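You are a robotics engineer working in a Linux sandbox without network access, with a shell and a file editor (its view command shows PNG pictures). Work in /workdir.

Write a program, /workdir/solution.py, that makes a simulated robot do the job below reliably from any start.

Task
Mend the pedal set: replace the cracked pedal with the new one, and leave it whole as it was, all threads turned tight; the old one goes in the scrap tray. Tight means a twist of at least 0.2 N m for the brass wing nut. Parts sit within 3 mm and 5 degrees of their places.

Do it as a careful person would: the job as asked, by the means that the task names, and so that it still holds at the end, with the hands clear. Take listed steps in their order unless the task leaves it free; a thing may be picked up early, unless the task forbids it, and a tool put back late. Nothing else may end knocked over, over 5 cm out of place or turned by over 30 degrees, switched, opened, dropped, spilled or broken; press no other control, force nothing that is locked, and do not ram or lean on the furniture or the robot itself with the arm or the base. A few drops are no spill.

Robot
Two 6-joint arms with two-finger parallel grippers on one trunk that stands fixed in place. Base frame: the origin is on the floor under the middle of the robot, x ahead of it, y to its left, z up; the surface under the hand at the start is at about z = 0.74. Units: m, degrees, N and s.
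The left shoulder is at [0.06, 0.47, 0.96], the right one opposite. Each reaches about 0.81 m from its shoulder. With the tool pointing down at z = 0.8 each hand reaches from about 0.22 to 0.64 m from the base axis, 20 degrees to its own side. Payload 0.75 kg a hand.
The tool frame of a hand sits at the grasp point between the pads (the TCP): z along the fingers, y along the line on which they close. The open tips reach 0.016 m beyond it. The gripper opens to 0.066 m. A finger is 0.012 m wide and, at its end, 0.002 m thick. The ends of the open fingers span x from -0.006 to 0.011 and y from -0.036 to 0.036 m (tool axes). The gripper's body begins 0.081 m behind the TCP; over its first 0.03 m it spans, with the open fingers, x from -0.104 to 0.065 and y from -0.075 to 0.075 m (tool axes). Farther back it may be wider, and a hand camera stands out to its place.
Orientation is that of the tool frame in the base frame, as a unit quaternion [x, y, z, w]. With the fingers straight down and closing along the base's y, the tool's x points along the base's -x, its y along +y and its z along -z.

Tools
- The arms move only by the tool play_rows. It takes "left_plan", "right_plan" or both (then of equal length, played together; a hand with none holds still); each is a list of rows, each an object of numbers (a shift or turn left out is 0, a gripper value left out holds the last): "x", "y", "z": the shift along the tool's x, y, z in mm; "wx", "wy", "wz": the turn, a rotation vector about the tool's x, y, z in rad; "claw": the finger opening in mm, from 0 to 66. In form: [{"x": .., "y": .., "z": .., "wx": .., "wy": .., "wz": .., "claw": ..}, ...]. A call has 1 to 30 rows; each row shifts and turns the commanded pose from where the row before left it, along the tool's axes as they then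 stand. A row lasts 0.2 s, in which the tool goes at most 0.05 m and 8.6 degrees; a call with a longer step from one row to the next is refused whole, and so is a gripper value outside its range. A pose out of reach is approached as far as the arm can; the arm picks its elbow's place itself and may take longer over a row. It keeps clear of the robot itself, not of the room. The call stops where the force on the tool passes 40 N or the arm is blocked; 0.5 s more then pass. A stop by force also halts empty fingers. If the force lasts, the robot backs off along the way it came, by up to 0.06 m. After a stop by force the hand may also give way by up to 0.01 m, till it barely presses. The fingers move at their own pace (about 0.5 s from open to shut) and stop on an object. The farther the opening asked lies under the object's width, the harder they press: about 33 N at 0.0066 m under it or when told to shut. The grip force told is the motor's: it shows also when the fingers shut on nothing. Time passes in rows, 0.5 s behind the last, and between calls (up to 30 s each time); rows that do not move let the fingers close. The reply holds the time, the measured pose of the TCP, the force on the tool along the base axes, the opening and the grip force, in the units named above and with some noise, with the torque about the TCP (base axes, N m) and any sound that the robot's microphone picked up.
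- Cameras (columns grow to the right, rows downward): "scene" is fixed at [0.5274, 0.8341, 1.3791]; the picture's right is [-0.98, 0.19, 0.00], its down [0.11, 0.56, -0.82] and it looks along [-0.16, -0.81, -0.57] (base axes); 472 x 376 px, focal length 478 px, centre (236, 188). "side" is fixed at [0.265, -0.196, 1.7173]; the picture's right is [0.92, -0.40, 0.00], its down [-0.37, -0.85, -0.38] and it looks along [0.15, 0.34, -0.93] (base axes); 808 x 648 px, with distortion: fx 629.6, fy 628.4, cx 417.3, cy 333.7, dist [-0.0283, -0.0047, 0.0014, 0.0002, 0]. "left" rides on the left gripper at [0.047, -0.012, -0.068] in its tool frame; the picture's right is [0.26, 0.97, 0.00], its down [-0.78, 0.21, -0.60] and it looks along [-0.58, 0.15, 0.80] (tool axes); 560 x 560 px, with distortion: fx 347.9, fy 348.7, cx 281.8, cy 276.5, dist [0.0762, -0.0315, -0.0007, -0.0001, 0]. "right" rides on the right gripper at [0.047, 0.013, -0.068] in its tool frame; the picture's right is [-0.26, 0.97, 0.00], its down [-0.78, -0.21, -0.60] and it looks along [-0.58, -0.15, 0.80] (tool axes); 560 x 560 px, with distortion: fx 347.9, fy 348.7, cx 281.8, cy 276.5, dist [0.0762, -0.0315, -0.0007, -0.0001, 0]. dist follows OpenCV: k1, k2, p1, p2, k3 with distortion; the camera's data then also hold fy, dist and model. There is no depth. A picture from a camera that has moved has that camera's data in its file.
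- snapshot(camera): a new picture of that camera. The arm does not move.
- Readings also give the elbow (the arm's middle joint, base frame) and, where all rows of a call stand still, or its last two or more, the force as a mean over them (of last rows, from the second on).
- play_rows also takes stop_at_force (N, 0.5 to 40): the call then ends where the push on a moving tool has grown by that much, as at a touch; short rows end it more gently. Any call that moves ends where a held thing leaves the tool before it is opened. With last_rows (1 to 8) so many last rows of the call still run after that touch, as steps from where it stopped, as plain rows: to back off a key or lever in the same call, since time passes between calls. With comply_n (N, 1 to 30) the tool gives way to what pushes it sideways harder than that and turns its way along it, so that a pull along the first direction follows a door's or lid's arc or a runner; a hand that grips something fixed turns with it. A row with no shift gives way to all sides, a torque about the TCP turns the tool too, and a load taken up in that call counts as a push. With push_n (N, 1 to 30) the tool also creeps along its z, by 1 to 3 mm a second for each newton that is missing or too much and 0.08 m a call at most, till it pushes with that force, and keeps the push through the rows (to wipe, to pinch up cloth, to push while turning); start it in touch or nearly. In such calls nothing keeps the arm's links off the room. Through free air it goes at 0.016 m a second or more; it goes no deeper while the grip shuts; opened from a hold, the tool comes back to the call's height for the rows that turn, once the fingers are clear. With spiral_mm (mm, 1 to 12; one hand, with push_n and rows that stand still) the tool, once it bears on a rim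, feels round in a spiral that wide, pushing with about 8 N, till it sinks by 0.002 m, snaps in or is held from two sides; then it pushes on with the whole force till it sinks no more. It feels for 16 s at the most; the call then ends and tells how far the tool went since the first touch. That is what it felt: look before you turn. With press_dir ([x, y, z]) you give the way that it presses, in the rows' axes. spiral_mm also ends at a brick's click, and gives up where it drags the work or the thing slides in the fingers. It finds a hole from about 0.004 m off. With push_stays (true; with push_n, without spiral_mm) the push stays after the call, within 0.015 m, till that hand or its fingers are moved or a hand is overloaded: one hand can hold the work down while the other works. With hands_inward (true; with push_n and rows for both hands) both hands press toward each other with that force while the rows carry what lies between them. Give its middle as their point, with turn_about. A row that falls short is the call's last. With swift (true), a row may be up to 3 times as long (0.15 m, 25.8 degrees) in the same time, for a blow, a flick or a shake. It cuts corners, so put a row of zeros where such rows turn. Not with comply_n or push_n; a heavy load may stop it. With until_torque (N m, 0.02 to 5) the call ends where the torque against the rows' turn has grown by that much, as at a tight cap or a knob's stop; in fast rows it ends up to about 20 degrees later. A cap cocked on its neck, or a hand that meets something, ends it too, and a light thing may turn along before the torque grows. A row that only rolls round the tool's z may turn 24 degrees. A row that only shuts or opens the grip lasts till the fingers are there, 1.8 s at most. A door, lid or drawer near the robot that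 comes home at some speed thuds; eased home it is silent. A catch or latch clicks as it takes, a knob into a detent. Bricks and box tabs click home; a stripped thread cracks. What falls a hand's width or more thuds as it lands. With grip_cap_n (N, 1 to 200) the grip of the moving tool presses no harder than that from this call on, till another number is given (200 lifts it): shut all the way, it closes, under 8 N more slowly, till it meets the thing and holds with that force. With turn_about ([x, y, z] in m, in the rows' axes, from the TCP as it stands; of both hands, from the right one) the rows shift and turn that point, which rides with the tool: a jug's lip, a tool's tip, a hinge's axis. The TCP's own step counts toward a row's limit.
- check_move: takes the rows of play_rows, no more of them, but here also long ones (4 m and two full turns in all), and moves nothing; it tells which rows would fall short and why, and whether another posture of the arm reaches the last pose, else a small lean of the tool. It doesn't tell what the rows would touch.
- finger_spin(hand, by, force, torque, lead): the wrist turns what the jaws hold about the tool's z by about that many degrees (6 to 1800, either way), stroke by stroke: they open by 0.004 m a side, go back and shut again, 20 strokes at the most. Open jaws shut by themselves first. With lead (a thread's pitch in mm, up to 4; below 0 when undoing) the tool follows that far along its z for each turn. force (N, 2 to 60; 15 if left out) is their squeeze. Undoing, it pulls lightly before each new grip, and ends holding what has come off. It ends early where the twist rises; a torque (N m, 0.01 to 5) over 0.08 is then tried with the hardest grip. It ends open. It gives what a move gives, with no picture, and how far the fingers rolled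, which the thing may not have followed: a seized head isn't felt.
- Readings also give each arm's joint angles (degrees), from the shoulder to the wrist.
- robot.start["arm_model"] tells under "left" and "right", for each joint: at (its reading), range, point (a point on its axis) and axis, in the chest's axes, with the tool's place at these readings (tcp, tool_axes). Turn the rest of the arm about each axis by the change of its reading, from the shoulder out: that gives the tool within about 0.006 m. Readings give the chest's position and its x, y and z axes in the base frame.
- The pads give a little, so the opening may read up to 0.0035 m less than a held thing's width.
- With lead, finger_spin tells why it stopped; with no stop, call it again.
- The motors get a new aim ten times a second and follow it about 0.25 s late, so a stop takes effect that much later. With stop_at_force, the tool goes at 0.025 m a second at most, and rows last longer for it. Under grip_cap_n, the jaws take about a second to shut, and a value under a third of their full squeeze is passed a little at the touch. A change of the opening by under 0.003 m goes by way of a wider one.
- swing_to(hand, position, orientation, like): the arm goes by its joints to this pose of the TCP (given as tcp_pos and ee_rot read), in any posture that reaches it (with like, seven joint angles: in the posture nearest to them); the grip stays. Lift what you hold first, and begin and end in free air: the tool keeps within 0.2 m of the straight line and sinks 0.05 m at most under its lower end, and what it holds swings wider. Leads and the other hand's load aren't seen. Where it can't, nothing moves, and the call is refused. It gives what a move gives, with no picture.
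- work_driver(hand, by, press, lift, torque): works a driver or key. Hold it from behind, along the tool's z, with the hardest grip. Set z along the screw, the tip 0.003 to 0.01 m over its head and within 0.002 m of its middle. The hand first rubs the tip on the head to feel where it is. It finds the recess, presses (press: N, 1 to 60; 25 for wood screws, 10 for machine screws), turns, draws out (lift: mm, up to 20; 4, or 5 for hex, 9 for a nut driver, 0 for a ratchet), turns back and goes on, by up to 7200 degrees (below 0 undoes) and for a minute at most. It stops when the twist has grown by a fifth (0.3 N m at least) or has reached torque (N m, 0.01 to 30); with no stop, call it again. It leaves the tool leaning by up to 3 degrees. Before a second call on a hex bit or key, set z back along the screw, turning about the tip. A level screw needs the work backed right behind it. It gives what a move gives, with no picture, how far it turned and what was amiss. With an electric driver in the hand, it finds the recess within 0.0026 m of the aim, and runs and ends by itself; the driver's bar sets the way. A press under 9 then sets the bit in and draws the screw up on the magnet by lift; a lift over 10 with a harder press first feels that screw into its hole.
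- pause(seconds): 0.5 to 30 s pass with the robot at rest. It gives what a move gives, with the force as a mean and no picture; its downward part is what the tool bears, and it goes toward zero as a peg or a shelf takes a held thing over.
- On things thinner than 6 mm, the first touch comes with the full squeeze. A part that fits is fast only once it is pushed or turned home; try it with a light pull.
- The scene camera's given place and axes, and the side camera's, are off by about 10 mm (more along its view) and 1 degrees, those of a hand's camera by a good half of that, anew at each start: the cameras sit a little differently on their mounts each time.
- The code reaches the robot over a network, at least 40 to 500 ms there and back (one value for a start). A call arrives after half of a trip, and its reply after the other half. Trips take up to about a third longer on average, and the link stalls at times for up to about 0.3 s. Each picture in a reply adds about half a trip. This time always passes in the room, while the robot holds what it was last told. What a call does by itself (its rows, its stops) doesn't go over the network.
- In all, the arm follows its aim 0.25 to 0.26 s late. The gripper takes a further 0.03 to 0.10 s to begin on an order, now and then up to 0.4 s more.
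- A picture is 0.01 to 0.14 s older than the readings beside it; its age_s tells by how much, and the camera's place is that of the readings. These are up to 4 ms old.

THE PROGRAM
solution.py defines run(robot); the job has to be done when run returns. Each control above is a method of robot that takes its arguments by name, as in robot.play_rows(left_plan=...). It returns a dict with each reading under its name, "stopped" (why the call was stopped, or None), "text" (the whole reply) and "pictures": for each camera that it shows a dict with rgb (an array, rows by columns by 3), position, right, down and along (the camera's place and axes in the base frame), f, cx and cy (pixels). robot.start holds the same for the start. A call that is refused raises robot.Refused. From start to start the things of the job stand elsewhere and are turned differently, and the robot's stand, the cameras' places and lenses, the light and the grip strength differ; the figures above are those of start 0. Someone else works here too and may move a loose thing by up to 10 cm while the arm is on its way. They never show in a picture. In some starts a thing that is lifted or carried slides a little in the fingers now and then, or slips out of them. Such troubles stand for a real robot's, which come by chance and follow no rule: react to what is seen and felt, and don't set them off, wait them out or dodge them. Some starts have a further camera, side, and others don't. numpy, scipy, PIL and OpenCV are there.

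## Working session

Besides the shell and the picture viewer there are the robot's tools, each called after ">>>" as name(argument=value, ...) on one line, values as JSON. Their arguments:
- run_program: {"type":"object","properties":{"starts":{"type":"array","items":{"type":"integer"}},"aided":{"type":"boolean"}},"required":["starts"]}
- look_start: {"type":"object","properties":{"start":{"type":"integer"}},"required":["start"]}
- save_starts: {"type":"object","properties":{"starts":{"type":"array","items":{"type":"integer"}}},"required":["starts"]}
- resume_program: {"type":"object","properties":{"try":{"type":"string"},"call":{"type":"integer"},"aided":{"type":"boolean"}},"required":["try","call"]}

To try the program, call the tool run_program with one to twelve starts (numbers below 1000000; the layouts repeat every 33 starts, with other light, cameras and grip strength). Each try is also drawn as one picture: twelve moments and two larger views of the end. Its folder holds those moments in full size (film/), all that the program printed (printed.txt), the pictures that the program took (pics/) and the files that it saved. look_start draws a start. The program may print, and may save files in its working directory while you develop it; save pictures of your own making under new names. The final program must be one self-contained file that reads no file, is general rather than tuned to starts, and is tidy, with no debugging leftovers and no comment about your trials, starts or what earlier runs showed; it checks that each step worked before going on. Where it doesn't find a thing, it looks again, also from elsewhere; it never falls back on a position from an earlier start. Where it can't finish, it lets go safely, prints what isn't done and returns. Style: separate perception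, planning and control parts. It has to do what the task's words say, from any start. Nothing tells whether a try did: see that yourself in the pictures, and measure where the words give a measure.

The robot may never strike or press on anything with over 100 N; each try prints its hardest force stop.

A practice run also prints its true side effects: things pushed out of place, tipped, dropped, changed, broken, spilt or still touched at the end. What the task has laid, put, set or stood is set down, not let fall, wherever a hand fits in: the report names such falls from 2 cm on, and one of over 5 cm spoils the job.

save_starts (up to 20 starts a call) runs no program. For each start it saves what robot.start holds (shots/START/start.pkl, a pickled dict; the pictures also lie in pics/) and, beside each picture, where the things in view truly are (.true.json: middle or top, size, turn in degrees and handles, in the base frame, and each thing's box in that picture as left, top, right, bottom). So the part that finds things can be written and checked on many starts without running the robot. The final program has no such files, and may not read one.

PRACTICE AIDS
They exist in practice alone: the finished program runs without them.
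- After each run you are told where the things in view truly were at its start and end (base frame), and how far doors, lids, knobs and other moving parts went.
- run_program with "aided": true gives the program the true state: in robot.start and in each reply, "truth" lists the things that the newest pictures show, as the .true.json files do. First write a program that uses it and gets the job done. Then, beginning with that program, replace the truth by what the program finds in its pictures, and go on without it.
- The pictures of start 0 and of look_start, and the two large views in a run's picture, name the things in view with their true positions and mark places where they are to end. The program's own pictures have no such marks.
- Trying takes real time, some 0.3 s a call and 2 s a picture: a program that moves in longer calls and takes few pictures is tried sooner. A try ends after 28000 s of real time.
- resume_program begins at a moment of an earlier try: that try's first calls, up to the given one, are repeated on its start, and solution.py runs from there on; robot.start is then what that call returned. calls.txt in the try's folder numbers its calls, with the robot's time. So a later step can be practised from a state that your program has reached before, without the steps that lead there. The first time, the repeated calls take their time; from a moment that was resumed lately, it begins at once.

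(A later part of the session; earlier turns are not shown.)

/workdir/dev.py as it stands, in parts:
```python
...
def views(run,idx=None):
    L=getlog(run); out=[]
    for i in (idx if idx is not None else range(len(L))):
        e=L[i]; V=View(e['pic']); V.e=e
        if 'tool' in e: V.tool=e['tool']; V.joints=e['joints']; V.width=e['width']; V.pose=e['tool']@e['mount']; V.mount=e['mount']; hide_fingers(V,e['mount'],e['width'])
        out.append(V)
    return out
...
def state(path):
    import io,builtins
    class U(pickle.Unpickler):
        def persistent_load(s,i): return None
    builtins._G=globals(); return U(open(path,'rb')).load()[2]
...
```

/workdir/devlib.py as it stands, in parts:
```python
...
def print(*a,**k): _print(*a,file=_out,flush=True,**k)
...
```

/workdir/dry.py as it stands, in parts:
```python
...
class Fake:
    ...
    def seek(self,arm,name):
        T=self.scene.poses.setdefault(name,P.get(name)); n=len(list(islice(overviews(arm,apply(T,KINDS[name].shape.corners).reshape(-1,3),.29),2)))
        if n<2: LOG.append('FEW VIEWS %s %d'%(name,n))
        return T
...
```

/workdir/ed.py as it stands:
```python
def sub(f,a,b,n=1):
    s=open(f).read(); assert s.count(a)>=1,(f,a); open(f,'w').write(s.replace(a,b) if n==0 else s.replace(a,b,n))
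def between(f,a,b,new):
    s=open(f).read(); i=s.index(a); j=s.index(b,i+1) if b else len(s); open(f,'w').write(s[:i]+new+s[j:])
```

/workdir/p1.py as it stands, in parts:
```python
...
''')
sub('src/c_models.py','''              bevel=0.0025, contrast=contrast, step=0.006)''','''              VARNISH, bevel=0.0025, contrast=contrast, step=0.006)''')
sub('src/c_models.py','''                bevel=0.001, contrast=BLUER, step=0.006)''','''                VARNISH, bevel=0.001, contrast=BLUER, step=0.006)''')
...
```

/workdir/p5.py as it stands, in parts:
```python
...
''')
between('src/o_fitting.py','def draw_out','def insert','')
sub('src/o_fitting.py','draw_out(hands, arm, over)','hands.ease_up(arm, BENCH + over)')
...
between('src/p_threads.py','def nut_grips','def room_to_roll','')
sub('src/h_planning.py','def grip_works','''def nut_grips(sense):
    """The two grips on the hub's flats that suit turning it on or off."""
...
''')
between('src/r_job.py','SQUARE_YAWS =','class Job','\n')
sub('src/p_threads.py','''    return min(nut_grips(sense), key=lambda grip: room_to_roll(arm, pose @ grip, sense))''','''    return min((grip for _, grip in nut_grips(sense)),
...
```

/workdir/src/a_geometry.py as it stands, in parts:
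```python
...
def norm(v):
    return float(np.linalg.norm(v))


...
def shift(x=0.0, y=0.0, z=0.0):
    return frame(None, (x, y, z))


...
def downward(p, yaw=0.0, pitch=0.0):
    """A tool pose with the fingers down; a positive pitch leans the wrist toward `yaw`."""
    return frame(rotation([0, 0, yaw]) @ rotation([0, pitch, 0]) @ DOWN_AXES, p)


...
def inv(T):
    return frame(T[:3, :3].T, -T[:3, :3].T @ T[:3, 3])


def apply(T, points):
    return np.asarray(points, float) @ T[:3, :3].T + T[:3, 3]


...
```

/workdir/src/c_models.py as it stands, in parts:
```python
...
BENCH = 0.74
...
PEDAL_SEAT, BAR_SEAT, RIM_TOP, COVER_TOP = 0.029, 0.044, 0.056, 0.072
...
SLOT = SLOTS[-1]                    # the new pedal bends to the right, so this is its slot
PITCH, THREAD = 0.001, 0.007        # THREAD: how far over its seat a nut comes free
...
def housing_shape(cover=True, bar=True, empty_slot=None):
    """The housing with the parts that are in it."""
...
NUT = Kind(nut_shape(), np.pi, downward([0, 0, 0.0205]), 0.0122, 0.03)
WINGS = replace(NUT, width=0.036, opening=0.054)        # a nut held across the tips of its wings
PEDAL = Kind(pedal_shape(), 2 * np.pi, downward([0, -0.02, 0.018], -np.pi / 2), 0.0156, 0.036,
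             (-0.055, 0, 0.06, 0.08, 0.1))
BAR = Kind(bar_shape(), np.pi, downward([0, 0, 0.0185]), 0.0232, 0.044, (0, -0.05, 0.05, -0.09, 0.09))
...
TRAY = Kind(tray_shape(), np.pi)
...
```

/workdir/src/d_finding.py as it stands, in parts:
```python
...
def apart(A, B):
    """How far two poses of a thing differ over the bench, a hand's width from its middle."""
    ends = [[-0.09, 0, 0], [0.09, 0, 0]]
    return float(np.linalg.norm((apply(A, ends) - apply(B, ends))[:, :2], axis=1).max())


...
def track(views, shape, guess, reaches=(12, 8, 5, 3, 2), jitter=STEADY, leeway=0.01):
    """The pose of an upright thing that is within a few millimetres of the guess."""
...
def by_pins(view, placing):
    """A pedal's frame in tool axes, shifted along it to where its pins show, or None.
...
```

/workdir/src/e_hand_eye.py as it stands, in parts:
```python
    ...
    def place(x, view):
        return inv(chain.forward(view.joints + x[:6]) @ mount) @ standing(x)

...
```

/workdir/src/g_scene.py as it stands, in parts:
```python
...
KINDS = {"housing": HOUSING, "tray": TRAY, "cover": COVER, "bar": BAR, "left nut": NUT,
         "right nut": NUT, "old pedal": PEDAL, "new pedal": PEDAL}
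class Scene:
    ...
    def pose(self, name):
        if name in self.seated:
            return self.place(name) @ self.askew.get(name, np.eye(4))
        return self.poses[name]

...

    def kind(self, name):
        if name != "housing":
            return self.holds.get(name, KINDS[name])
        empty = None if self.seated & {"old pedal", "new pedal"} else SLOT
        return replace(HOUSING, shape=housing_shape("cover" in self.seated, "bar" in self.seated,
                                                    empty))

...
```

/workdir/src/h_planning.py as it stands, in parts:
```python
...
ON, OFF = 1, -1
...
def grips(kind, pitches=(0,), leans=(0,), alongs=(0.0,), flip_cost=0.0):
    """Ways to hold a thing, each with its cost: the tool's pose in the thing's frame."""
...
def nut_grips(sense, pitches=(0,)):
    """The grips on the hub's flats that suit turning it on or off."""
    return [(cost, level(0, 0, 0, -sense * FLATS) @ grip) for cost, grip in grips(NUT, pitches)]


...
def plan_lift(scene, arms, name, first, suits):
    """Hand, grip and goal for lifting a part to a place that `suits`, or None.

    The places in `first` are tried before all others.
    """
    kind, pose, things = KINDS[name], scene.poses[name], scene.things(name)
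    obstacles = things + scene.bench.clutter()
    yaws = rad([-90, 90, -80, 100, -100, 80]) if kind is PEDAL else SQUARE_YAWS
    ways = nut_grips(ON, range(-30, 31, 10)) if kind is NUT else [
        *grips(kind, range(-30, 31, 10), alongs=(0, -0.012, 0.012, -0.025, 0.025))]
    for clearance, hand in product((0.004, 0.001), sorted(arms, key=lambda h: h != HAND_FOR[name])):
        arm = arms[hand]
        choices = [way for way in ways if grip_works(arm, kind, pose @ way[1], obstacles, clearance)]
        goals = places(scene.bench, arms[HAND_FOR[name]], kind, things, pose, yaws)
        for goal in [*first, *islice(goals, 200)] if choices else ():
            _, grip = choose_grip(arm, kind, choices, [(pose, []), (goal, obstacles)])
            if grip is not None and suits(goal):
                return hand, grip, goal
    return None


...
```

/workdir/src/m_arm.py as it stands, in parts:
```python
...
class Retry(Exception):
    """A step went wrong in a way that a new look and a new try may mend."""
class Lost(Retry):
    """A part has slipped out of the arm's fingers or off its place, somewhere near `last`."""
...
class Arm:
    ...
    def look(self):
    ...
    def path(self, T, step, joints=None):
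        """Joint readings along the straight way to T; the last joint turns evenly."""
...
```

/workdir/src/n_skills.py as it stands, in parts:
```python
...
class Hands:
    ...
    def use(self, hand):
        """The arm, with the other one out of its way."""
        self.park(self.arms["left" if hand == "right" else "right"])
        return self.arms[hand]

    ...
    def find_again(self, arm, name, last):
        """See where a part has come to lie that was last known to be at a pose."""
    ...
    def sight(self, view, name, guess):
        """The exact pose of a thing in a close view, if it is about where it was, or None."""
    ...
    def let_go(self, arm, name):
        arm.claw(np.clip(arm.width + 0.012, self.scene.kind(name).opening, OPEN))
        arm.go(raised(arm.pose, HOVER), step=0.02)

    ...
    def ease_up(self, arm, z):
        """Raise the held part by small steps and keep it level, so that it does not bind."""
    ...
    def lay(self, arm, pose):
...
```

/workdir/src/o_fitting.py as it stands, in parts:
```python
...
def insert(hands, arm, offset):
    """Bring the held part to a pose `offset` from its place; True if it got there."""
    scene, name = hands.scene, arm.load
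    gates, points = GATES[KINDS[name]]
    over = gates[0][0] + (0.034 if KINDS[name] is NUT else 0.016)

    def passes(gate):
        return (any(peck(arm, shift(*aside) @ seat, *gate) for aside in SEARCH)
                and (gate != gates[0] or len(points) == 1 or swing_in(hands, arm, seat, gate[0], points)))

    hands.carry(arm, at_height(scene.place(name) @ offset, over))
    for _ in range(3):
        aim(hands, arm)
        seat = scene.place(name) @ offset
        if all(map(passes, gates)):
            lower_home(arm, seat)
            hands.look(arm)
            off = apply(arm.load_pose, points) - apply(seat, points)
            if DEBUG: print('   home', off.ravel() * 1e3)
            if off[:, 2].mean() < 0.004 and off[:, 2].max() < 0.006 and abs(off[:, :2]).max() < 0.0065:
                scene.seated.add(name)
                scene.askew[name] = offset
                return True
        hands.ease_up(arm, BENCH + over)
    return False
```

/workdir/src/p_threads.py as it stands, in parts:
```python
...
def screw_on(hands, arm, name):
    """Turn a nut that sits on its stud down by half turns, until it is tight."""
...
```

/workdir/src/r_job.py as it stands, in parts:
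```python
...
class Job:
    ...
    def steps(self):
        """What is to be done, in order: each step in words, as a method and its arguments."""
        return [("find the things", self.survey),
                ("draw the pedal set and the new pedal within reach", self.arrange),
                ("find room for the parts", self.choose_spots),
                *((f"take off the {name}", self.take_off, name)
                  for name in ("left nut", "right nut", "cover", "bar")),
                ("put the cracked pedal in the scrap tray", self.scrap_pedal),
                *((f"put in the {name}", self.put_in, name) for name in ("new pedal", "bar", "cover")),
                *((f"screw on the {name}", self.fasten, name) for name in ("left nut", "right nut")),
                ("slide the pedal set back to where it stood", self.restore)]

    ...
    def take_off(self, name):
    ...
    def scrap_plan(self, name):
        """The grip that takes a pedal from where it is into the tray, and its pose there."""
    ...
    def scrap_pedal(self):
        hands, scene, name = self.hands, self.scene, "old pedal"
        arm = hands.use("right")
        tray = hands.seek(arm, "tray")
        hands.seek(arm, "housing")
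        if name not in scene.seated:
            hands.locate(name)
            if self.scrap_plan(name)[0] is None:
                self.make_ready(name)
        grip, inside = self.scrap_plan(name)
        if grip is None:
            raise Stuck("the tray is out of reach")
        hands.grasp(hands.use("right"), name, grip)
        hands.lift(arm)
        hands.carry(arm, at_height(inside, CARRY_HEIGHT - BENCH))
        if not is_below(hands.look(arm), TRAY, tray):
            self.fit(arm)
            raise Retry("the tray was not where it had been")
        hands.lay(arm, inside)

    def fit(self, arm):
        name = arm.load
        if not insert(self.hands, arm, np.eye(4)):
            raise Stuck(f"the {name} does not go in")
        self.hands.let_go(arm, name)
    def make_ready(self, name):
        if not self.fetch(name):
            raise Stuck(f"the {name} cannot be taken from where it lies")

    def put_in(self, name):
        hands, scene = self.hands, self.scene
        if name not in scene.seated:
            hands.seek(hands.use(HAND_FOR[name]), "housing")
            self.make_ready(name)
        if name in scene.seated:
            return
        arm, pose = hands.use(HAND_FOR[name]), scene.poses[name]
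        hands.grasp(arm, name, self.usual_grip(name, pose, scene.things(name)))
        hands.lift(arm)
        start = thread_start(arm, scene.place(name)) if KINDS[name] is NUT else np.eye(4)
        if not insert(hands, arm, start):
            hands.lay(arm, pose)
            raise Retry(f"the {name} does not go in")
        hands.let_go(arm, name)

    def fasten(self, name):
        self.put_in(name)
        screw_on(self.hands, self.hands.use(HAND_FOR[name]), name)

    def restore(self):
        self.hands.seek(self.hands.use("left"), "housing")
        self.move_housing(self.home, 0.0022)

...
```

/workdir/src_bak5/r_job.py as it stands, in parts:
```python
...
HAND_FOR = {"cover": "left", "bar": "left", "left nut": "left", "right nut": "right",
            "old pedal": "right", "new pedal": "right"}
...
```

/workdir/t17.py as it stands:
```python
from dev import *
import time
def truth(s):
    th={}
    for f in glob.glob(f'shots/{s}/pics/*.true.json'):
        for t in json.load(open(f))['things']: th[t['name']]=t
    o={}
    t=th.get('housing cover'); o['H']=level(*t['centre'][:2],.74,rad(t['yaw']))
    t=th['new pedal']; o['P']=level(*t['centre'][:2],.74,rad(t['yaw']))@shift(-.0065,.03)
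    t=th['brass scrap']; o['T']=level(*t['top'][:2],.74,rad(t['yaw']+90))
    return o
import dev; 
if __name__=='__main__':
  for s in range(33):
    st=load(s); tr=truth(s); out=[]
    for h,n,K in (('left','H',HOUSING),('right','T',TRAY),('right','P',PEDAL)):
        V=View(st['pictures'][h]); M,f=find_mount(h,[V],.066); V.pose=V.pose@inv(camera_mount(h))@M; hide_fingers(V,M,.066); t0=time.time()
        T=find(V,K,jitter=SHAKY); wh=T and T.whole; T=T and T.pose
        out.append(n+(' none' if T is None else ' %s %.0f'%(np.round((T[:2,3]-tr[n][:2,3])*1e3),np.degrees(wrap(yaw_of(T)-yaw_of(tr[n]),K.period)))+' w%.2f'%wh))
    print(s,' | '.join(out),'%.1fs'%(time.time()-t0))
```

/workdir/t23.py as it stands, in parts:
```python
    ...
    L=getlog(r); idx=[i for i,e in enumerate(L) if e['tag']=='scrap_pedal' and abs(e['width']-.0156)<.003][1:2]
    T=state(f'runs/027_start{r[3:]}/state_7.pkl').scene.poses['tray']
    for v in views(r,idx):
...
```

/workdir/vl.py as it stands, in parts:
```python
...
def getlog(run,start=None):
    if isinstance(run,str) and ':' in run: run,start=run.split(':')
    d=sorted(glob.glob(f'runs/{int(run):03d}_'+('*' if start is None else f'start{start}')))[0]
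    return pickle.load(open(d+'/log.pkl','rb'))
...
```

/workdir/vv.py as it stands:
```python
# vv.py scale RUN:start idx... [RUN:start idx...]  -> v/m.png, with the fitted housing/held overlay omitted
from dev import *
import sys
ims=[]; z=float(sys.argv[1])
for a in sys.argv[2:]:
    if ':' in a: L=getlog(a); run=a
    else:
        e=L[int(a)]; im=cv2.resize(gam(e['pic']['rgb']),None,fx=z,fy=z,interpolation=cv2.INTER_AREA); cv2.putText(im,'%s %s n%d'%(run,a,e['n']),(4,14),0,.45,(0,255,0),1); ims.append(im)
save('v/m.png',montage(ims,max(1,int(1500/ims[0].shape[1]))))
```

```bash
cd /workdir; sed -n 1,40p src/m_arm.py; python3 - <<'E'
from ed import *
sub('src/c_models.py',"""downward([0, -0.02, 0.018], -np.pi / 2), 0.0156, 0.036,
             (-0.055, 0, 0.06, 0.08, 0.1))""","""downward([0, -0.015, 0.018], -np.pi / 2), 0.0156, 0.036,
             (-0.06, 0, 0.055, 0.075, 0.095))""")
sub('src/h_planning.py',"""    ways = nut_grips(ON, range(-30, 31, 10)) if kind is NUT else [
        *grips(kind, range(-30, 31, 10), alongs=(0, -0.012, 0.012, -0.025, 0.025))]""","""    pitches, alongs = range(-30, 31, 10), (0, -0.012, 0.012, -0.025, -0.035 if kind is PEDAL else 0.025)
    ways = nut_grips(ON, pitches) if kind is NUT else list(grips(kind, pitches, alongs=alongs))""")
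E
cat > t49.py <<'E'
from dev import *
import os
DEBUG=0
for d in sorted(glob.glob('runs/036*')+glob.glob('runs/030*')):
    if not os.path.exists(d+'/state_8.pkl'): continue
    run=d[5:8].lstrip('0')+':'+d.split('start')[1]; L=getlog(run)
    try: H=state(d+'/state_7.pkl').scene.poses['housing']
    except Exception as e: print(run,repr(e)[:50]); continue
    idx=[i for i,e in enumerate(L) if e['tag']=='scrap_pedal' and abs(e.get('width',0)-.036)<.003]
    print(run,end=' ')
    for V in views(run,idx[:2]):
        P,f=track([V],housing_shape(False,False),H,(20,12,8,5,3,2)); seat=inv(V.tool)@P@shift(SLOT,0,PEDAL_SEAT)
        DEBUG=1; print('%.2f'%f.share,end=''); by_pins(V,seat); DEBUG=0
E
python3 t49.py
```

```text
# ======================================================================================
# Control: one arm
# ======================================================================================

ROW_KEYS = ("x", "y", "z", "wx", "wy", "wz")


class Stuck(Exception):
    """The job cannot go on."""


class Retry(Exception):
    """A step went wrong in a way that a new look and a new try may mend."""


class Lost(Retry):
    """A part has slipped out of the arm's fingers or off its place, somewhere near `last`."""

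    def __init__(self, arm, name, last):
        super().__init__(f"the {name} has slipped away")
        self.arm, self.name, self.last = arm, name, last


class Arm:
    """Knows where its tool truly is, and allows for the sag and friction of its soft joints."""

    def __init__(self, robot, hand):
        self.robot, self.hand = robot, hand
        chest = frame(np.array(robot.start["chest axes"]).T, robot.start["chest position"])
        self.chain = Chain(robot.start["arm_model"][hand], chest)
        self.offsets = np.zeros(6)
        self.mount = camera_mount(hand)
        self.slack = np.zeros(6)        # the joints' aims beyond their sag, within friction's play
        self.strain = np.zeros(6)       # and beyond that, where the tool is held back
        self.picture_shifts = []
        self.blocked = []               # poses that the tool has failed to get to
        self.lens = None
        self.load = None                # the name of the thing in the fingers
        self.held = np.eye(4)           # and its frame in tool axes
        self.take(robot.start)
30:10 0.6830:11 0.7930:16 0.7130:18 0.7330:19 0.7830:20 0.7930:21 0.7830:22 0.700.8730:25 0.7830:8 0.7836:16 0.7336:19 0.7536:23 0.7936:24 0.8636:26 0.7636:27 0.7836:30 0.7436:31 0.7836:32 0.66
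```

```bash
cd /workdir; ls runs/036_start30 runs/036_start30/film
```

```text
runs/036_start30:
calls.txt
film
film.png
log.pkl
pics
printed.txt
solution.py
state_1.pkl
state_10.pkl
state_11.pkl
state_12.pkl
state_13.pkl
state_14.pkl
state_2.pkl
state_3.pkl
state_4.pkl
state_5.pkl
state_6.pkl
state_7.pkl
state_8.pkl
state_9.pkl
trace.txt

runs/036_start30/film:
00_0s.png
01_50s.png
02_107s.png
03_156s.png
04_249s.png
05_347s.png
06_538s.png
07_737s.png
08_912s.png
09_1076s.png
10_1328s.png
11_1544s.png
```

```bash
cd /workdir; sed -i "s/DEBUG=1; print('%.2f'%f.share,end=''); by_pins(V,seat); DEBUG=0/print('%.2f'%f.share,end=''); by_pins(V,seat)/; s/^DEBUG=0/import dev; dev.DEBUG=1/" t49.py; python3 t49.py; python3 - <<'E'
import cv2
im=cv2.imread('/workdir/runs/036_start30/film/11_1544s.png'); print(im.shape); cv2.imwrite('/workdir/v/m.png',cv2.resize(im,None,fx=1.6,fy=1.6))
E
```

```text
30:10 0.68  pins 0.50 -0.2
30:11 0.79  pins 0.50 -0.0
30:16 0.71  pins 0.47 -0.2
30:18 0.73  pins 0.51 -0.0
30:19 0.78  pins 0.33 -0.0
30:20 0.79  pins 0.44 -0.0
30:21 0.78  pins 0.50 -0.0
30:22 0.70  pins 0.48 -0.4
0.87  pins 0.00 -16.4
30:25 0.78  pins 0.61 0.2
30:8 0.78  pins 0.55 -0.2
36:16 0.73  pins 0.48 -0.2
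36:19 0.75  pins 0.34 0.2
36:23 0.79  pins 0.53 -0.0
36:24 0.86  pins 0.36 0.2
36:26 0.76  pins 0.43 -0.2
36:27 0.78  pins 0.47 0.4
36:30 0.74  pins 0.63 -0.2
36:31 0.78  pins 0.44 0.2
36:32 0.66  pins 0.52 0.2
(400, 640, 3)
```

View /workdir/v/m.png

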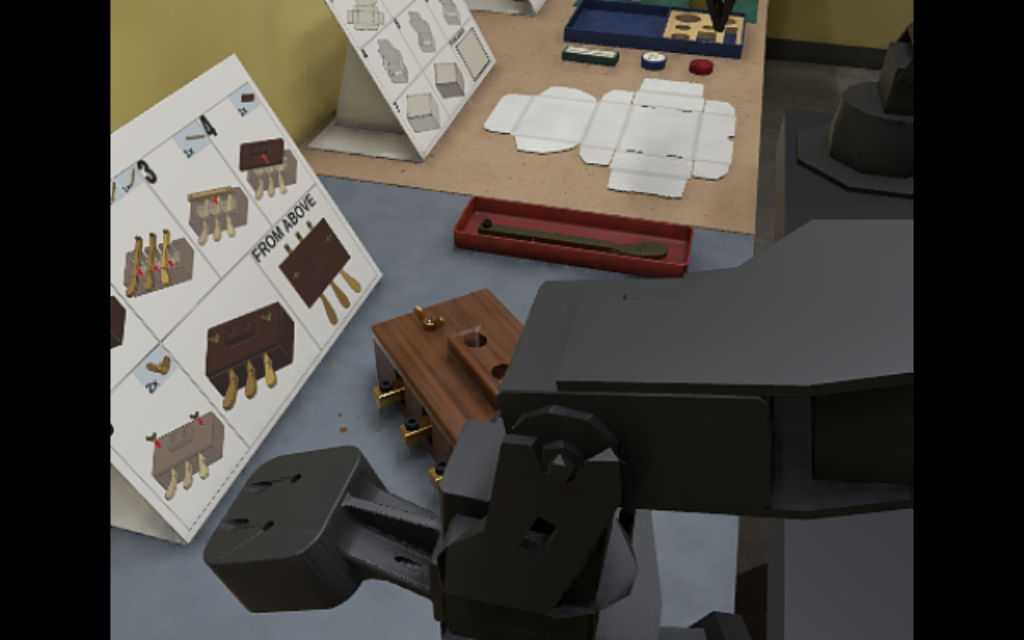

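```bash
cd /workdir; python3 - <<'E'
from ed import *
sub('src/r_job.py',"""            raise Retry(f"the {name} does not go in")
        hands.let_go(arm, name)

    def fasten""","""            raise Retry(f"the {name} does not go in")
        hands.let_go(arm, name)
        if KINDS[name] is PEDAL and not in_bearing(hands, arm, name):
            raise Lost(arm, name, scene.place(name))

    def fasten""")
sub('src/m_arm.py','f"the {name} has slipped away"','f"the {name} is not where it should be"')
sub('src/o_fitting.py',"""        hands.ease_up(arm, BENCH + over)
    return False
""","""        hands.ease_up(arm, BENCH + over)
    return False


def in_bearing(hands, arm, name):
    \"\"\"Whether the pins of a pedal below the hand show in the groove of the bearing blocks.\"\"\"
    scene, view = hands.scene, hands.look(arm)
    if (pose := hands.sight(view, "housing", scene.poses["housing"])) is not None:
        scene.poses["housing"] = pose
    seat = inv(view.tool) @ scene.place(name)
    seen = by_pins(view, seat)
    return seen is not None and norm((seen - seat)[:3, 3]) < 0.003
""")
E
python3 vv.py 0.8 36:30 -1 -2 -3; cat src/p_threads.py; sed -n 41,229p src/m_arm.py
```

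```text
# ======================================================================================
# Control: the wing nuts
# ======================================================================================

PAST_WINGS = 0.052                  # the opening at which the fingers can pass the wings
TIGHT = 0.42                        # N m beyond the wrist's own friction


def room_to_roll(arm, T, sense):
    """How far the wrist is, at T, from where a half turn of a nut best begins."""
    return abs(arm.solve(T)[5] + sense * arm.chain.roll_sense * np.pi / 2)


def nut_grip(arm, pose, sense):
    return min((grip for _, grip in nut_grips(sense)),
               key=lambda grip: room_to_roll(arm, pose @ grip, sense))


def thread_start(arm, place):
    """How best to set the held nut on its stud: its frame in that of its place."""
    return min((level(0, 0, THREAD, yaw) for yaw in rad(np.arange(0, 360, 15))),
               key=lambda T: room_to_roll(arm, place @ T @ inv(arm.held), ON))


def reach_back(hands, arm, name, grip, before, sense):
    """After a half turn from `before`: note where the nut is now, open and go back for the next."""
    scene = hands.scene
    askew = inv(scene.place(name)) @ scene.pose(name)
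    askew[:2, 3] = apply(inv(scene.place(name)), (before + arm.pose)[:3, 3] / 2)[:2]
    askew[2, 3] = np.clip(askew[2, 3] - sense * PITCH / 2, 0, THREAD)
    scene.askew[name] = askew
    if DEBUG > 1: print('   stroke', arm.width, apply(inv(scene.pose(name) @ grip), [before[:3, 3], arm.pose[:3, 3]]).ravel() * 1e3)
    arm.claw(PAST_WINGS)
    if (off := norm((arm.pose - scene.pose(name))[:2, 3])) > 0.003:
        arm.go(shift(*(scene.pose(name) - arm.pose)[:2, 3]) @ arm.pose, within=off / 3)
    arm.roll(-sense * np.pi)
    if arm.miss(scene.pose(name) @ grip) > 0.0015:
        arm.go(scene.pose(name) @ grip, within=0.001)


def comes_away(arm):
    """Pull lightly; True if the nut follows."""
    low = arm.pose
    for _ in range(2):
        arm.go(raised(low, 0.008), step=0.004)
        if DEBUG: print('  pull', (arm.pose - low)[:3, 3] * 1e3, arm.force)
        if arm.pose[2, 3] - low[2, 3] > 0.005:
            return True
    arm.relax()
    arm.go(low, step=0.004)
    return False


def unscrew(hands, arm, name):
    """Turn a nut off its stud by half turns, and keep hold of it."""
    grip, spare = nut_grip(arm, hands.scene.pose(name), OFF), 0
    hands.reach_round(arm, name, grip)
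    for _ in range(30):
        hands.pinch(arm, name)
        before = arm.pose
        arm.roll(OFF * np.pi)
        spare += (hands.scene.pose(name) - hands.scene.place(name))[2, 3] > THREAD - PITCH / 4
        if spare % 3 == 2 and comes_away(arm):
            arm.load, arm.held = name, inv(grip)
            return
        reach_back(hands, arm, name, grip, before, OFF)
    hands.let_go(arm, name)
    raise Stuck(f"the {name} does not come off")


def tighten(arm, first, idle):
    """Turn on in small steps; True once the twist is enough, else end half a turn from `first`."""
    twists = []
    for _ in range(120):
        arm.play([{"wz": rad(2)}, {}, {}, {}])
        twists.append(arm.torque[2] - idle)
        turned = abs(arm.joints[5] - first)
        if len(twists) >= 4 and np.mean(twists[-4:]) > TIGHT:
            if DEBUG: print('  tight', '%.2f' % idle, np.array(twists), '%.0f' % np.degrees(turned), arm.width)
            return True
        if turned > rad(235):
            break
    if DEBUG: print('  not tight', '%.2f' % idle, np.array(twists))
    arm.roll(np.pi - turned)
    return False


def screw_on(hands, arm, name):
    """Turn a nut that sits on its stud down by half turns, until it is tight."""
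    grip, idle = nut_grip(arm, hands.scene.pose(name), ON), [0.15]
    hands.reach_round(arm, name, grip)
    for stroke in range(24):
        hands.pinch(arm, name)
        before, first = arm.pose, arm.joints[5]
        arm.play([{"wz": np.pi / 30}] * 30, until_torque=0.15)
        if not arm.stopped:
            idle.append(arm.torque[2])
        elif tighten(arm, first, np.median(idle)):
            if DEBUG: print('  strokes', stroke, apply(inv(hands.scene.place(name)), arm.pose[:3, 3]) * 1e3)
            hands.let_go(arm, name)
            return
        reach_back(hands, arm, name, grip, before, ON)
    hands.let_go(arm, name)
    raise Stuck(f"the {name} does not take")



    def take(self, reply):
        def told(name):
            return reply[f"{self.hand}_{name}"]

        self.read = frame(Rotation.from_quat(told("ee_rot")).as_matrix(), told("tcp_pos"))
        self.joints = self.chain.inverse(self.read, rad(told("joint angles"))[Chain.JOINTS])
        self.width = told("gripper_width")
        self.force, self.torque = np.array(told("force")), np.array(told("wrist_torque"))
        self.stopped = reply.get("stopped")
        if self.stopped:
            self.slack[:] = self.strain[:] = 0

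    @property
    def pose(self):
        return self.chain.forward(self.joints + self.offsets)

    @property
    def load_pose(self):
        return self.pose @ self.held

    @property
    def load_bottom(self):
        return apply(self.load_pose, KINDS[self.load].shape.points)[:, 2].min()

    def play(self, rows, **options):
        self.take(self.robot.play_rows(**{self.hand + "_plan": rows}, **options))
        if self.load and self.width < KINDS[self.load].width - 0.005:
            name, self.load = self.load, None
            raise Lost(self, name, self.load_pose)

    def claw(self, width):
        self.load = None
        self.play([{"claw": 1000 * width}])

    def look(self):
        view = View(self.robot.snapshot(camera=self.hand)["pictures"][self.hand])
        told = view.pose @ inv(camera_mount(self.hand))
        self.picture_shifts.append(told[:3, 3] - self.read[:3, 3])
        told[:3, 3] -= np.median(self.picture_shifts, 0)
        view.joints = self.chain.inverse(told, self.joints)
        view.width = self.width
        return self.settle(view)

    def settle(self, view):
        """Give the view the camera's pose as best known, and leave the fingers out of it."""
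        view.tool = self.chain.forward(view.joints + self.offsets)
        view.mount, view.pose = self.mount, view.tool @ self.mount
        view.clear()
        hide_fingers(view, self.mount, view.width)
        return view

    def solve(self, T):
        """The joint readings at which the tool truly is at T."""
        seed = self.joints + self.offsets
        turned = self.chain.forward(seed)
        z = T[:3, 2]
        lean = rotation(np.cross(turned[:3, 2], z) / max(0.5, np.sqrt((1 + turned[:3, 2] @ z) / 2)))
        q = self.chain.inverse(frame(lean @ turned[:3, :3], T[:3, 3]), seed)
        q = self.chain.inverse(T, self.chain.roll_to(q, T)) - self.offsets
        q[5] = wrap(q[5])
        return q

    def margin(self, T):
        """How far the pose is from being out of reach, or from where the wrist flips over.

        0.01 m counts as much as 5 degrees.
        """
        if self.chain.stretch(T) > 0:
            return -self.chain.stretch(T)
        q = self.solve(T)
        low, high = self.chain.limits.T
        room = min(*(q - low), *(high - q), q[4] * np.cos(q[3]) - rad(8))
        return min(-self.chain.stretch(T), room * 0.01 / rad(5))

    def path(self, T, step, joints=None):
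        """Joint readings along the straight way to T; the last joint turns evenly."""
        joints = self.joints if joints is None else joints
        q, way = joints + self.offsets, []
        start, T = self.chain.forward(q), self.chain.within_reach(T)
        goal = self.solve(T)
        swing = np.arccos(np.clip(start[:3, 2] @ T[:3, 2], -1, 1))
        roll = goal[5] - joints[5]
        turn = np.hypot(abs(roll) + abs(goal[0] - joints[0]), swing)
        count = int(max(norm(T[:3, 3] - start[:3, 3]) / step, turn / rad(6.5))) + 1
        for t in np.arange(1, count) / count:
            now = self.chain.forward(q)
            z = unit(start[:3, 2] + t * (T[:3, 2] - start[:3, 2]))
            there = frame(rotation(np.cross(now[:3, 2], z)) @ now[:3, :3],
                          start[:3, 3] + t * (T[:3, 3] - start[:3, 3]))
            q = self.chain.inverse(self.chain.within_reach(there), q)
            q[5] = joints[5] + self.offsets[5] + t * roll
            way.append(q - self.offsets)
        return way + [goal]

    def lag(self, q):
        """How far the joints' aims lie from their readings at rest: middle and half range."""
        arm = norm((apply(self.chain.forward(q), [0, 0, -0.15]) - self.chain.shoulder)[:2])
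        return (rad([0, -2.3 * arm, -0.55, 0, 0, 0]),
                rad([0.27, 1.5 * arm, 0.43, 0.18, 0.13, 0.4]))

    def follow(self, way, lead=1.0):
        """Play a list of joint readings; `lead` is the share of the friction's play taken up."""
        while way and not self.play_part(way[:24], lead):
            way = way[24:]

    def play_part(self, way, lead):
        q, before, slack = self.joints, self.joints, self.slack.copy()
        aims = [q + self.lag(q)[0] + slack]
        for goal in way:
            sag, band = self.lag(goal)
            push = np.clip((goal - q) / rad(0.12), -1, 1)
            slack = np.clip(slack + lead * (push * band - abs(push) * slack), -band, band)
            q = goal
            aims.append(q + sag + slack)
        if self.play_aims(np.array(aims) + self.strain):
            return True
        ahead, moved = slack + q - self.joints, self.joints - before
        seen = np.clip(ahead, -band, band)
        sure = 0.7 * np.clip((abs(moved) - rad(0.15)) / rad(0.3), 0, 1)
        self.slack = seen + sure * (np.where(slack * moved > 0, np.sign(moved) * band, seen) - seen)
        self.strain += ahead - self.slack
        return False

    def play_aims(self, aims):
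        """Move the joints' aims from the first of the list through the rest; True if stopped."""
        poses, rows = [self.chain.forward(q) for q in aims], []
        for last, aim in zip(poses, poses[1:]):
            move = untwist(inv(last) @ aim)
            parts = int(max(norm(move[:3]) / 0.049, norm(move[3:]) / rad(8.4))) + 1
            for k in range(parts):
                part = untwist(inv(blend(last, aim, k / parts)) @ blend(last, aim, (k + 1) / parts))
                rows.append(dict(zip(ROW_KEYS, map(float, np.r_[1000 * part[:3], part[3:]]))))
        for k in range(0, len(rows), 30):
            self.play(rows[k:k + 30])
            if self.stopped:
                return True
        return False

    def relax(self):
        """Take back what the aims have run ahead since the strain was last set to zero."""
        rest = self.joints + self.lag(self.joints)[0]
        self.play_aims(np.linspace(rest + self.slack + self.strain, rest, 4))
        self.slack[:] = self.strain[:] = 0

    def miss(self, T):
        error = untwist(inv(self.pose) @ T)
        return max(norm(error[:3]), 0.06 * norm(error[3:]))

    def resistance(self, since):
        """How much farther the aim has run ahead of the tool than when the strain was `since`."""
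        return norm(self.chain.forward(self.joints, True)[1][:3] @ (self.strain - since))

    def go(self, T, within=None, step=0.03):
        """Go straight to T, and with `within` correct until that near or held back."""
        self.follow(self.path(T, step))
        strain = self.strain.copy()
        for _ in range(5 if within else 0):
            if self.stopped or self.miss(T) < within or self.resistance(strain) > 0.005:
                break
            self.follow(self.path(T, step), lead=0.7)

    def bring(self, pose, within=None, step=0.03):
        """The same for the thing in the fingers."""
        self.go(pose @ inv(self.held), within, step)

    def go_by(self, poses, step=0.03):
        way = [self.joints]
        for T in poses:
            way += self.path(T, step, way[-1])
        self.follow(way[1:])

    def travel(self, T, height=CLEAR_HEIGHT + FINGER_TIP, step=0.04):
        """Go to T; where it is not straight above or below, no lower than `height` on the way."""
        now = self.pose
        if norm((T - now)[:2, 3]) < 0.012 and norm(rotvec(now[:3, :3].T @ T[:3, :3])) < rad(6):
            return self.go(T, step=step)
        height = max(height, *(CLEAR_HEIGHT + end[2, 3] - lowest_of_body(end) for end in (now, T)))
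        first = [raised(now, height - now[2, 3])] if now[2, 3] < height - 0.003 else []
        last = [raised(T, height - T[2, 3])] if T[2, 3] < height - 0.003 else []
        self.go_by(first + last + [T], step)

    def roll(self, angle):
        """Turn the last joint alone, about the tool's z."""
        count = int(abs(angle) / rad(22)) + 1
        self.play([{"wz": angle / count}] * count)
        self.slack[5] = self.lag(self.joints)[1][5] * np.sign(angle) * self.chain.roll_sense
```

View /workdir/v/m.png

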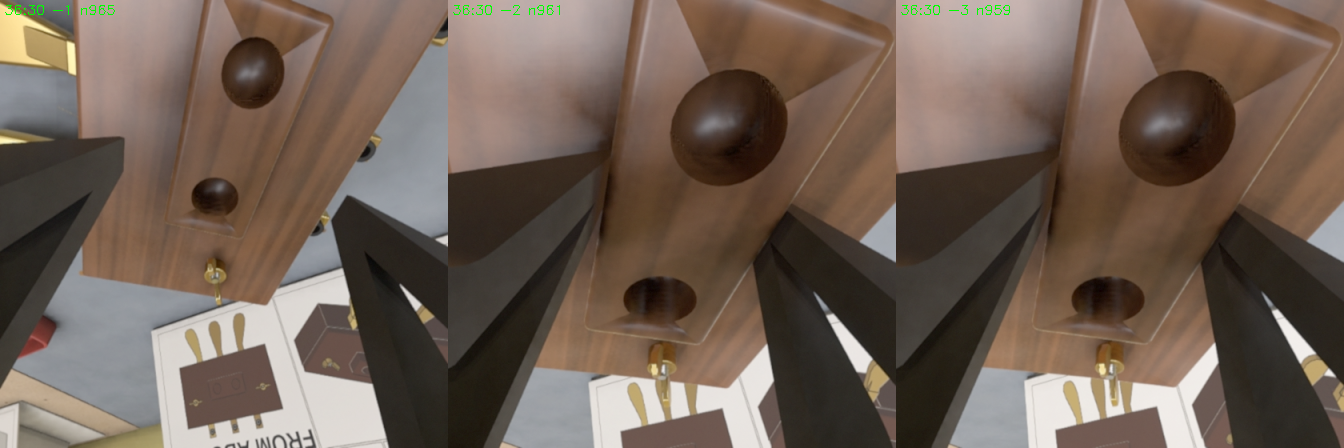

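```bash
cd /workdir; grep -n "seek tray\|^== " runs/036_start31/trace.txt | cut -c1-90 | head -20; cat e3.py; cat e.py; sed -n 1,25p src/d_finding.py
```

```text
1:== survey call 0 t 0 cpu 2
4: seek tray True (array([ 488.59, -230.14]), '-7.1', '1.00')
12:== arrange call 39 t 80 cpu 13
31:== choose_spots call 87 t 156 cpu 20
35:== take_off_leftnut call 95 t 173 cpu 21
76:== take_off_rightnut call 188 t 320 cpu 23
117:== take_off_cover call 313 t 496 cpu 26
128:== take_off_bar call 339 t 529 cpu 27
136:== scrap_pedal call 359 t 555 cpu 28
137: seek tray True (array([ 491.75, -229.54]), '-6.0', '1.00')
150:== put_in_newpedal call 385 t 596 cpu 31
330:== put_in_bar call 724 t 1036 cpu 54
372:== put_in_cover call 822 t 1170 cpu 62
393:== fasten_leftnut call 863 t 1218 cpu 65
441:== fasten_rightnut call 1004 t 1490 cpu 69
489:== restore call 1130 t 1755 cpu 73
def run(robot):
    import time
    R=Spy(robot); rnd=np.random.default_rng(SEED); J=restore(R); J.scene.__dict__.setdefault('holds',{}); H=J.hands; S=J.scene
    try:
      for c in range(CYCLES):
        for name in NAMES:
            R.tag='c%d%s'%(c,name.replace(' ','')); print('==',R.tag,'call',R.n,'t %.0f'%R.last['t'],'cpu %.0f'%time.process_time()); first=[True]
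            def step():
                if first:
                    first.pop(); J.make_ready(name); A=H.use(HAND_FOR[name]); P=S.poses[name]
                    H.grasp(A,name,J.usual_grip(name,P,S.things(name))); H.lift(A)
                    T=blend(A.load_pose,at_height(S.place(name),A.load_pose[2,3]-BENCH),rnd.uniform(*SHARE))
                    H.carry(A,T)
                    if KINDS[name] is NUT: A.go(raised(A.pose,.04)); A.play([{'wx':.13*rnd.choice([-1,1])*(c%2),'wy':.13*rnd.choice([-1,1])*(1-c%2)}]*int(rnd.integers(4,8)))
                    last=A.load_pose; A.load=None
                    A.play([{'claw':min(66,1000*A.width+5),'x':rnd.uniform(-6,6),'y':rnd.uniform(-6,6),'wz':rnd.uniform(-.1,.1)}]*4); print('  TRAP',name,last[:3,3]*1e3); A.go(downward(A.pose[:3,3],yaw_of(A.pose)+np.pi)); raise Lost(A,name,last)
                J.take_off(name)
            J.attempt(step); J.lost=None; checkpoint(R,J,R.tag)
      _print('done',R.n,'t %.0f'%R.last['t'])
    except Exception as e:
        import traceback; print(traceback.format_exc()[-700:]); _print('FAILED',R.tag,R.n,repr(e)[:150])
        for A in J.hands.arms.values(): A.load=None; A.look()
    finally: R.dump()
import random
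TRAP={'on':0,'left':None}; DROPS=globals().get('DROPS',()); LAST=globals().get('LAST',99)
_play=Arm.play
def _trapped(self,rows,**o):
    if TRAP['on'] and self.load and TRAP['left'] is not None:
        if TRAP['left']<len(rows):
            k=TRAP['left']; TRAP['left']=None; rows=[dict(r) for r in rows[:k+3]]; rows[k]['claw']=min(66,1000*self.width+5)
            name=self.load; self.load=None; _play(self,rows); _play(self,[{'claw':0}]); print('  TRAP',name); raise Lost(self,name,self.load_pose)
        TRAP['left']-=len(rows)
    _play(self,rows,**o)
Arm.play=_trapped
def _wrap(f):
    def g(*a):
        TRAP['on']+=1
        try: return f(*a)
        finally: TRAP['on']-=1
    return g
Hands.lift=_wrap(Hands.lift); Hands.carry=_wrap(Hands.carry)
def run(robot):
    import time
    R=Spy(robot); rnd=random.Random(str(robot.start['left_tcp_pos'])+str(robot.start['right_tcp_pos']))
    try:
        J=restore(R) if 'STATE' in globals() else Job(R); J.k=getattr(J,'k',0); J.scene.__dict__.setdefault('holds',{})
        if getattr(J,'lost',None): J.hands.withdraw(J.lost[0]); J.hands.find_again(*J.lost); J.lost=None
        for words,step,*a in J.steps()[J.k:LAST]:
            R.tag=step.__name__+''.join('_'+x.replace(' ','') for x in a)
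            print('==',R.tag,'call',R.n,'t %.0f'%R.last['t'],'cpu %.0f'%time.process_time())
            TRAP['left']=rnd.randint(2,22) if J.k+1 in DROPS else None
            J.attempt(step,*a); J.lost=None; J.k+=1; checkpoint(R,J,str(J.k))
        if J.k==14: J.clear_hands()
        _print('done',R.n,'t %.0f'%R.last['t'])
    except Exception as e:
        import traceback; print(traceback.format_exc()[-700:]); _print('FAILED',R.tag,R.n,repr(e)[:150])
        for A in J.hands.arms.values(): A.load=None; A.look()
    finally: R.dump()
# ======================================================================================
# Perception: finding things on the bench and in the hand
# ======================================================================================

# The stretch of bench in front of the robot: least and greatest x and y.
ZONE = np.array([[0.255, -0.46], [0.66, 0.50]])
# How far a view's pose may be off (m, rad) with the joints' offsets known, and without.
STEADY, SHAKY = (0.0003, 0.0012), (0.006, 0.03)
HALF_TURN = level(0, 0, 0, np.pi)


def upright(pose):
    return level(*pose[:2, 3], BENCH, yaw_of(pose))


def lies_flat(pose):
    return abs(pose[2, 3] - BENCH) < 0.003 and tilt_of(pose) < rad(10)


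def apart(A, B):
    """How far two poses of a thing differ over the bench, a hand's width from its middle."""
    ends = [[-0.09, 0, 0], [0.09, 0, 0]]
    return float(np.linalg.norm((apply(A, ends) - apply(B, ends))[:, :2], axis=1).max())
```

```bash
cd /workdir; python3 - <<'E'
from ed import *
sub('src/r_job.py',"""            if self.scrap_plan(name)[0] is None:
                self.make_ready(name)
""","""            if self.scrap_plan(name)[0] is None:
                if scene.in_tray(name):
                    return
                self.make_ready(name)
""")
sub('src/r_job.py',"""        hands.lay(arm, inside)
""","""        hands.lay(arm, inside)
        if apart(hands.seek(arm, "tray"), tray) > 0.008:
            hands.find_again(arm, name, inside)
            if not scene.in_tray(name):
                raise Retry(f"the {name} is not in the tray")
""")
sub('src/g_scene.py',"""    def kind(self, name):""","""    def in_tray(self, name):
        points = apply(inv(self.poses["tray"]) @ self.pose(name), KINDS[name].shape.points)
        return (abs(points[:, :2]) < TRAY.shape.solids[0][1, :2] + 0.002).all()

    def kind(self, name):""")
sub('src/r_job.py',"""        screw_on(self.hands, self.hands.use(HAND_FOR[name]), name)
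""","""        screw_on(self.hands, self.hands.use(HAND_FOR[name]), name)
        if (self.scene.pose(name) - self.scene.place(name))[2, 3] > THREAD / 2:
            self.take_off(name)
            raise Retry(f"the {name} was tight before it was down")
""")
E
python3 dry.py 2>&1 | tail -36 | cut -c1-150
```

```text
Traceback (most recent call last):
  File "/workdir/dry.py", line 66, in <module>
    J.attempt(f,*a)
    ~~~~~~~~~^^^^^^
  File "src", line 2390, in attempt
  File "src", line 2403, in survey
  File "/workdir/dry.py", line 48, in calibrate
    V=calibration_views(arm,apply(self.seek(arm,name),[0,0,.04]));
TypeError: calibration_views() missing 1 required positional argument: 'count'
```

```bash
cd /workdir; sed -i 's/\[0,0,.04\]));/[0,0,.04]),6);/' dry.py; grep -n "in_bearing\|insert=" dry.py; sed -i 's/^\(.*\)insert=/\1in_bearing=lambda *a:True; insert=/' dry.py; sed -n 1,75p dry.py | cut -c1-220
```

```text
import sys,time
from t17 import *
import dev
class Fake:
    def __init__(s,st): s.start=st
LOG=[]; ROUTES=[[]]; import os; STOP=int(os.environ.get('STOP',99))
def follow(self,way,lead=1.0,**o):
    for q in way:
        lim=self.chain.limits
        if (q<lim[:,0]).any() or (q>lim[:,1]).any(): LOG.append('LIMIT %s'%np.degrees(q).round())
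        if abs(q-self.joints).max()>rad(30): LOG.append('JUMP %s %s'%(np.degrees(self.joints).round(),np.degrees(q).round()))
        self.joints=q
Arm.follow=follow
def claw(s,w): s.load=None; s.width=max(w,s.exp)
Arm.claw=claw
Arm.roll=lambda s,a,**o:s.follow([s.joints+np.eye(6)[5]*a*s.chain.roll_sense*k/8 for k in range(1,9)])
Arm.relax=lambda s:None
def play(s,rows,**o):
    s.n=getattr(s,'n',0)+1; s.stopped=None; s.torque=np.array([0,0,.1 if o else .9]); s.roll(sum(r.get('wz',0) for r in rows))
    if o and s.n>2: s.stopped='t'
Arm.play=play
def look(self,arm,T=None):
    if T is not None: arm.travel(T)
Hands.look=look
def still(self,arm,name): arm.exp=KINDS[name].width; return True
Arm.exp=0
Hands.still_there=still
dev.aim=lambda h,a:None
Hands.agree=lambda s,n,b:s.seek(s.use('left'),n)
Hands.map_bench=lambda s:None
Arm.look=lambda s:None
dev.find_dragged=lambda v,k,e:e
dev.held_elsewhere=lambda *a:False
dev.is_below=lambda *a:True
dev.dull_slots=lambda *a:[]
def setup(s,edit=None):
    st=load(s); tr=truth(s); J=Job(Fake(st)); P=dict(housing=tr['H'],tray=tr['T']); P['new pedal']=tr['P']
    if edit: edit(P)
    J.scene.bench=BenchMap({8:.3,31:.2}.get(s,tr['T'][0,3]-.225))
    g=J.scene.bench.grid; ty=round((tr['T'][1,3]+.002)/.05)*.05-.002 if s not in(8,31) else -.302; tx=tr['T'][0,3]
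    card=max(.63,max(apply(P[n],KINDS[n].shape.corners)[...,0].max() for n in ('housing','new pedal'))+.02)
    J.scene.bench.bare=(g[...,1]>ty-.095)&(g[...,1]<ty+.74)&~((abs(g[...,1]-ty-.696)<.014)&(abs(g[...,0]-tx)<.13))&(g[...,0]<card)
    def seek(self,arm,name):
        T=self.scene.poses.setdefault(name,P.get(name)); n=len(list(islice(overviews(arm,apply(T,KINDS[name].shape.corners).reshape(-1,3),.29),2)))
        if n<2: LOG.append('FEW VIEWS %s %d'%(name,n))
        return T
    def calibrate(self,arm,name):
        V=calibration_views(arm,apply(self.seek(arm,name),[0,0,.04]),6); 
        if len(V)<6: LOG.append('CAL %d'%len(V))
        for T in V: arm.travel(T)
        return []
    Hands.seek=seek; Hands.spot=lambda s,a,n:seek(s,a,n) is not None; Hands.calibrate=calibrate; dev.right_way_round=lambda v,h:h; dev.tarnished_slot=lambda v,h:.06
    return J
def picture(J,ims):
    b=J.scene.bench; im=np.dstack([b.bare*120+60]*3).astype(np.uint8)
    im[b.footprint([(HOUSING.shape,T) for T in ROUTES[-1]])>0]=(120,120,200); im[b.footprint([(HOUSING.shape,J.home)])>0]=(150,150,220); im[b.footprint([(PEDAL.shape,J.p0)])>0]=(150,220,220)
    for (n,T),c in zip(J.scene.poses.items(),[(130,70,30),(200,30,30),(255,220,0),(255,0,255),(0,0,255),(170,100,50),(255,255,200),(0,90,0)]): im[b.footprint([(KINDS[n].shape,T)])>0]=c
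    im=cv2.resize(np.ascontiguousarray(im[::-1,::-1]),None,fx=1.25,fy=1.25,interpolation=cv2.INTER_NEAREST); ims.append(np.pad(im,((2,2),(2,2),(0,0))))
if __name__=='__main__':
    ims=[]; S=list(map(int,sys.argv[1:])) or range(33); dev.DEBUG=len(S)==1
    for s in S:
        LOG.clear(); t0=time.time(); J=setup(s); J.p0=truth(s)['P']
        sl=Hands.slide; Hands.slide=lambda self,arm,name,g,r,w=.004,sl=sl:(ROUTES.append(r) if name=='housing' else 0,LOG.append('slide %s %s'%(arm.hand,name)),sl(self,arm,name,g,r))
        try:
            for k,(w,f,*a) in enumerate(J.steps()):
                J.attempt(f,*a)
                if k==7: picture(J,ims)
                if k==STOP: break
        except Stuck as e: LOG.append('STUCK %s'%e)
        Hands.slide=sl
        print(s,'%.0fs'%(time.time()-t0),[l for l in LOG if l!='slide left housing'][:5],flush=True); len(ims)<S.index(s)+1 and picture(J,ims); cv2.putText(ims[-1],str(s),(3,14),0,.5,(255,0,0),2)
    save(os.environ.get('OUT','v/m.png'),montage(ims,5))
```

```bash
cd /workdir; sed -i 's/^dev.is_below=.*/&\ndev.in_bearing=lambda *a:True/' dry.py; (OUT=v/dry.png python3 dry.py > dry.out 2>&1 &) ; sed -i "s/^                J.take_off(name)/                J.make_ready(name) if name=='new pedal' else J.take_off(name)/" e3.py; grep CHECKPOINT runs/036_start27/trace.txt | head -9; cat mk3.sh; ./mk3.sh "SEED=1;CYCLES=3;NAMES=['new pedal','bar','cover'];SHARE=(0.3,1.0)" runs/036_start27/state_8.pkl
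```

```text
CHECKPOINT 1 call 40
CHECKPOINT 2 call 132
CHECKPOINT 3 call 141
CHECKPOINT 4 call 245
CHECKPOINT 5 call 379
CHECKPOINT 6 call 400
CHECKPOINT 7 call 423
CHECKPOINT 8 call 454
CHECKPOINT 9 call 495
#!/bin/bash
echo "$1" > cfg.py; python3 build.py devlib.py $2 cfg.py e3.py; python3 -m pyflakes solution.py 2>/dev/null | grep -v "redefin\|imported" | head
```

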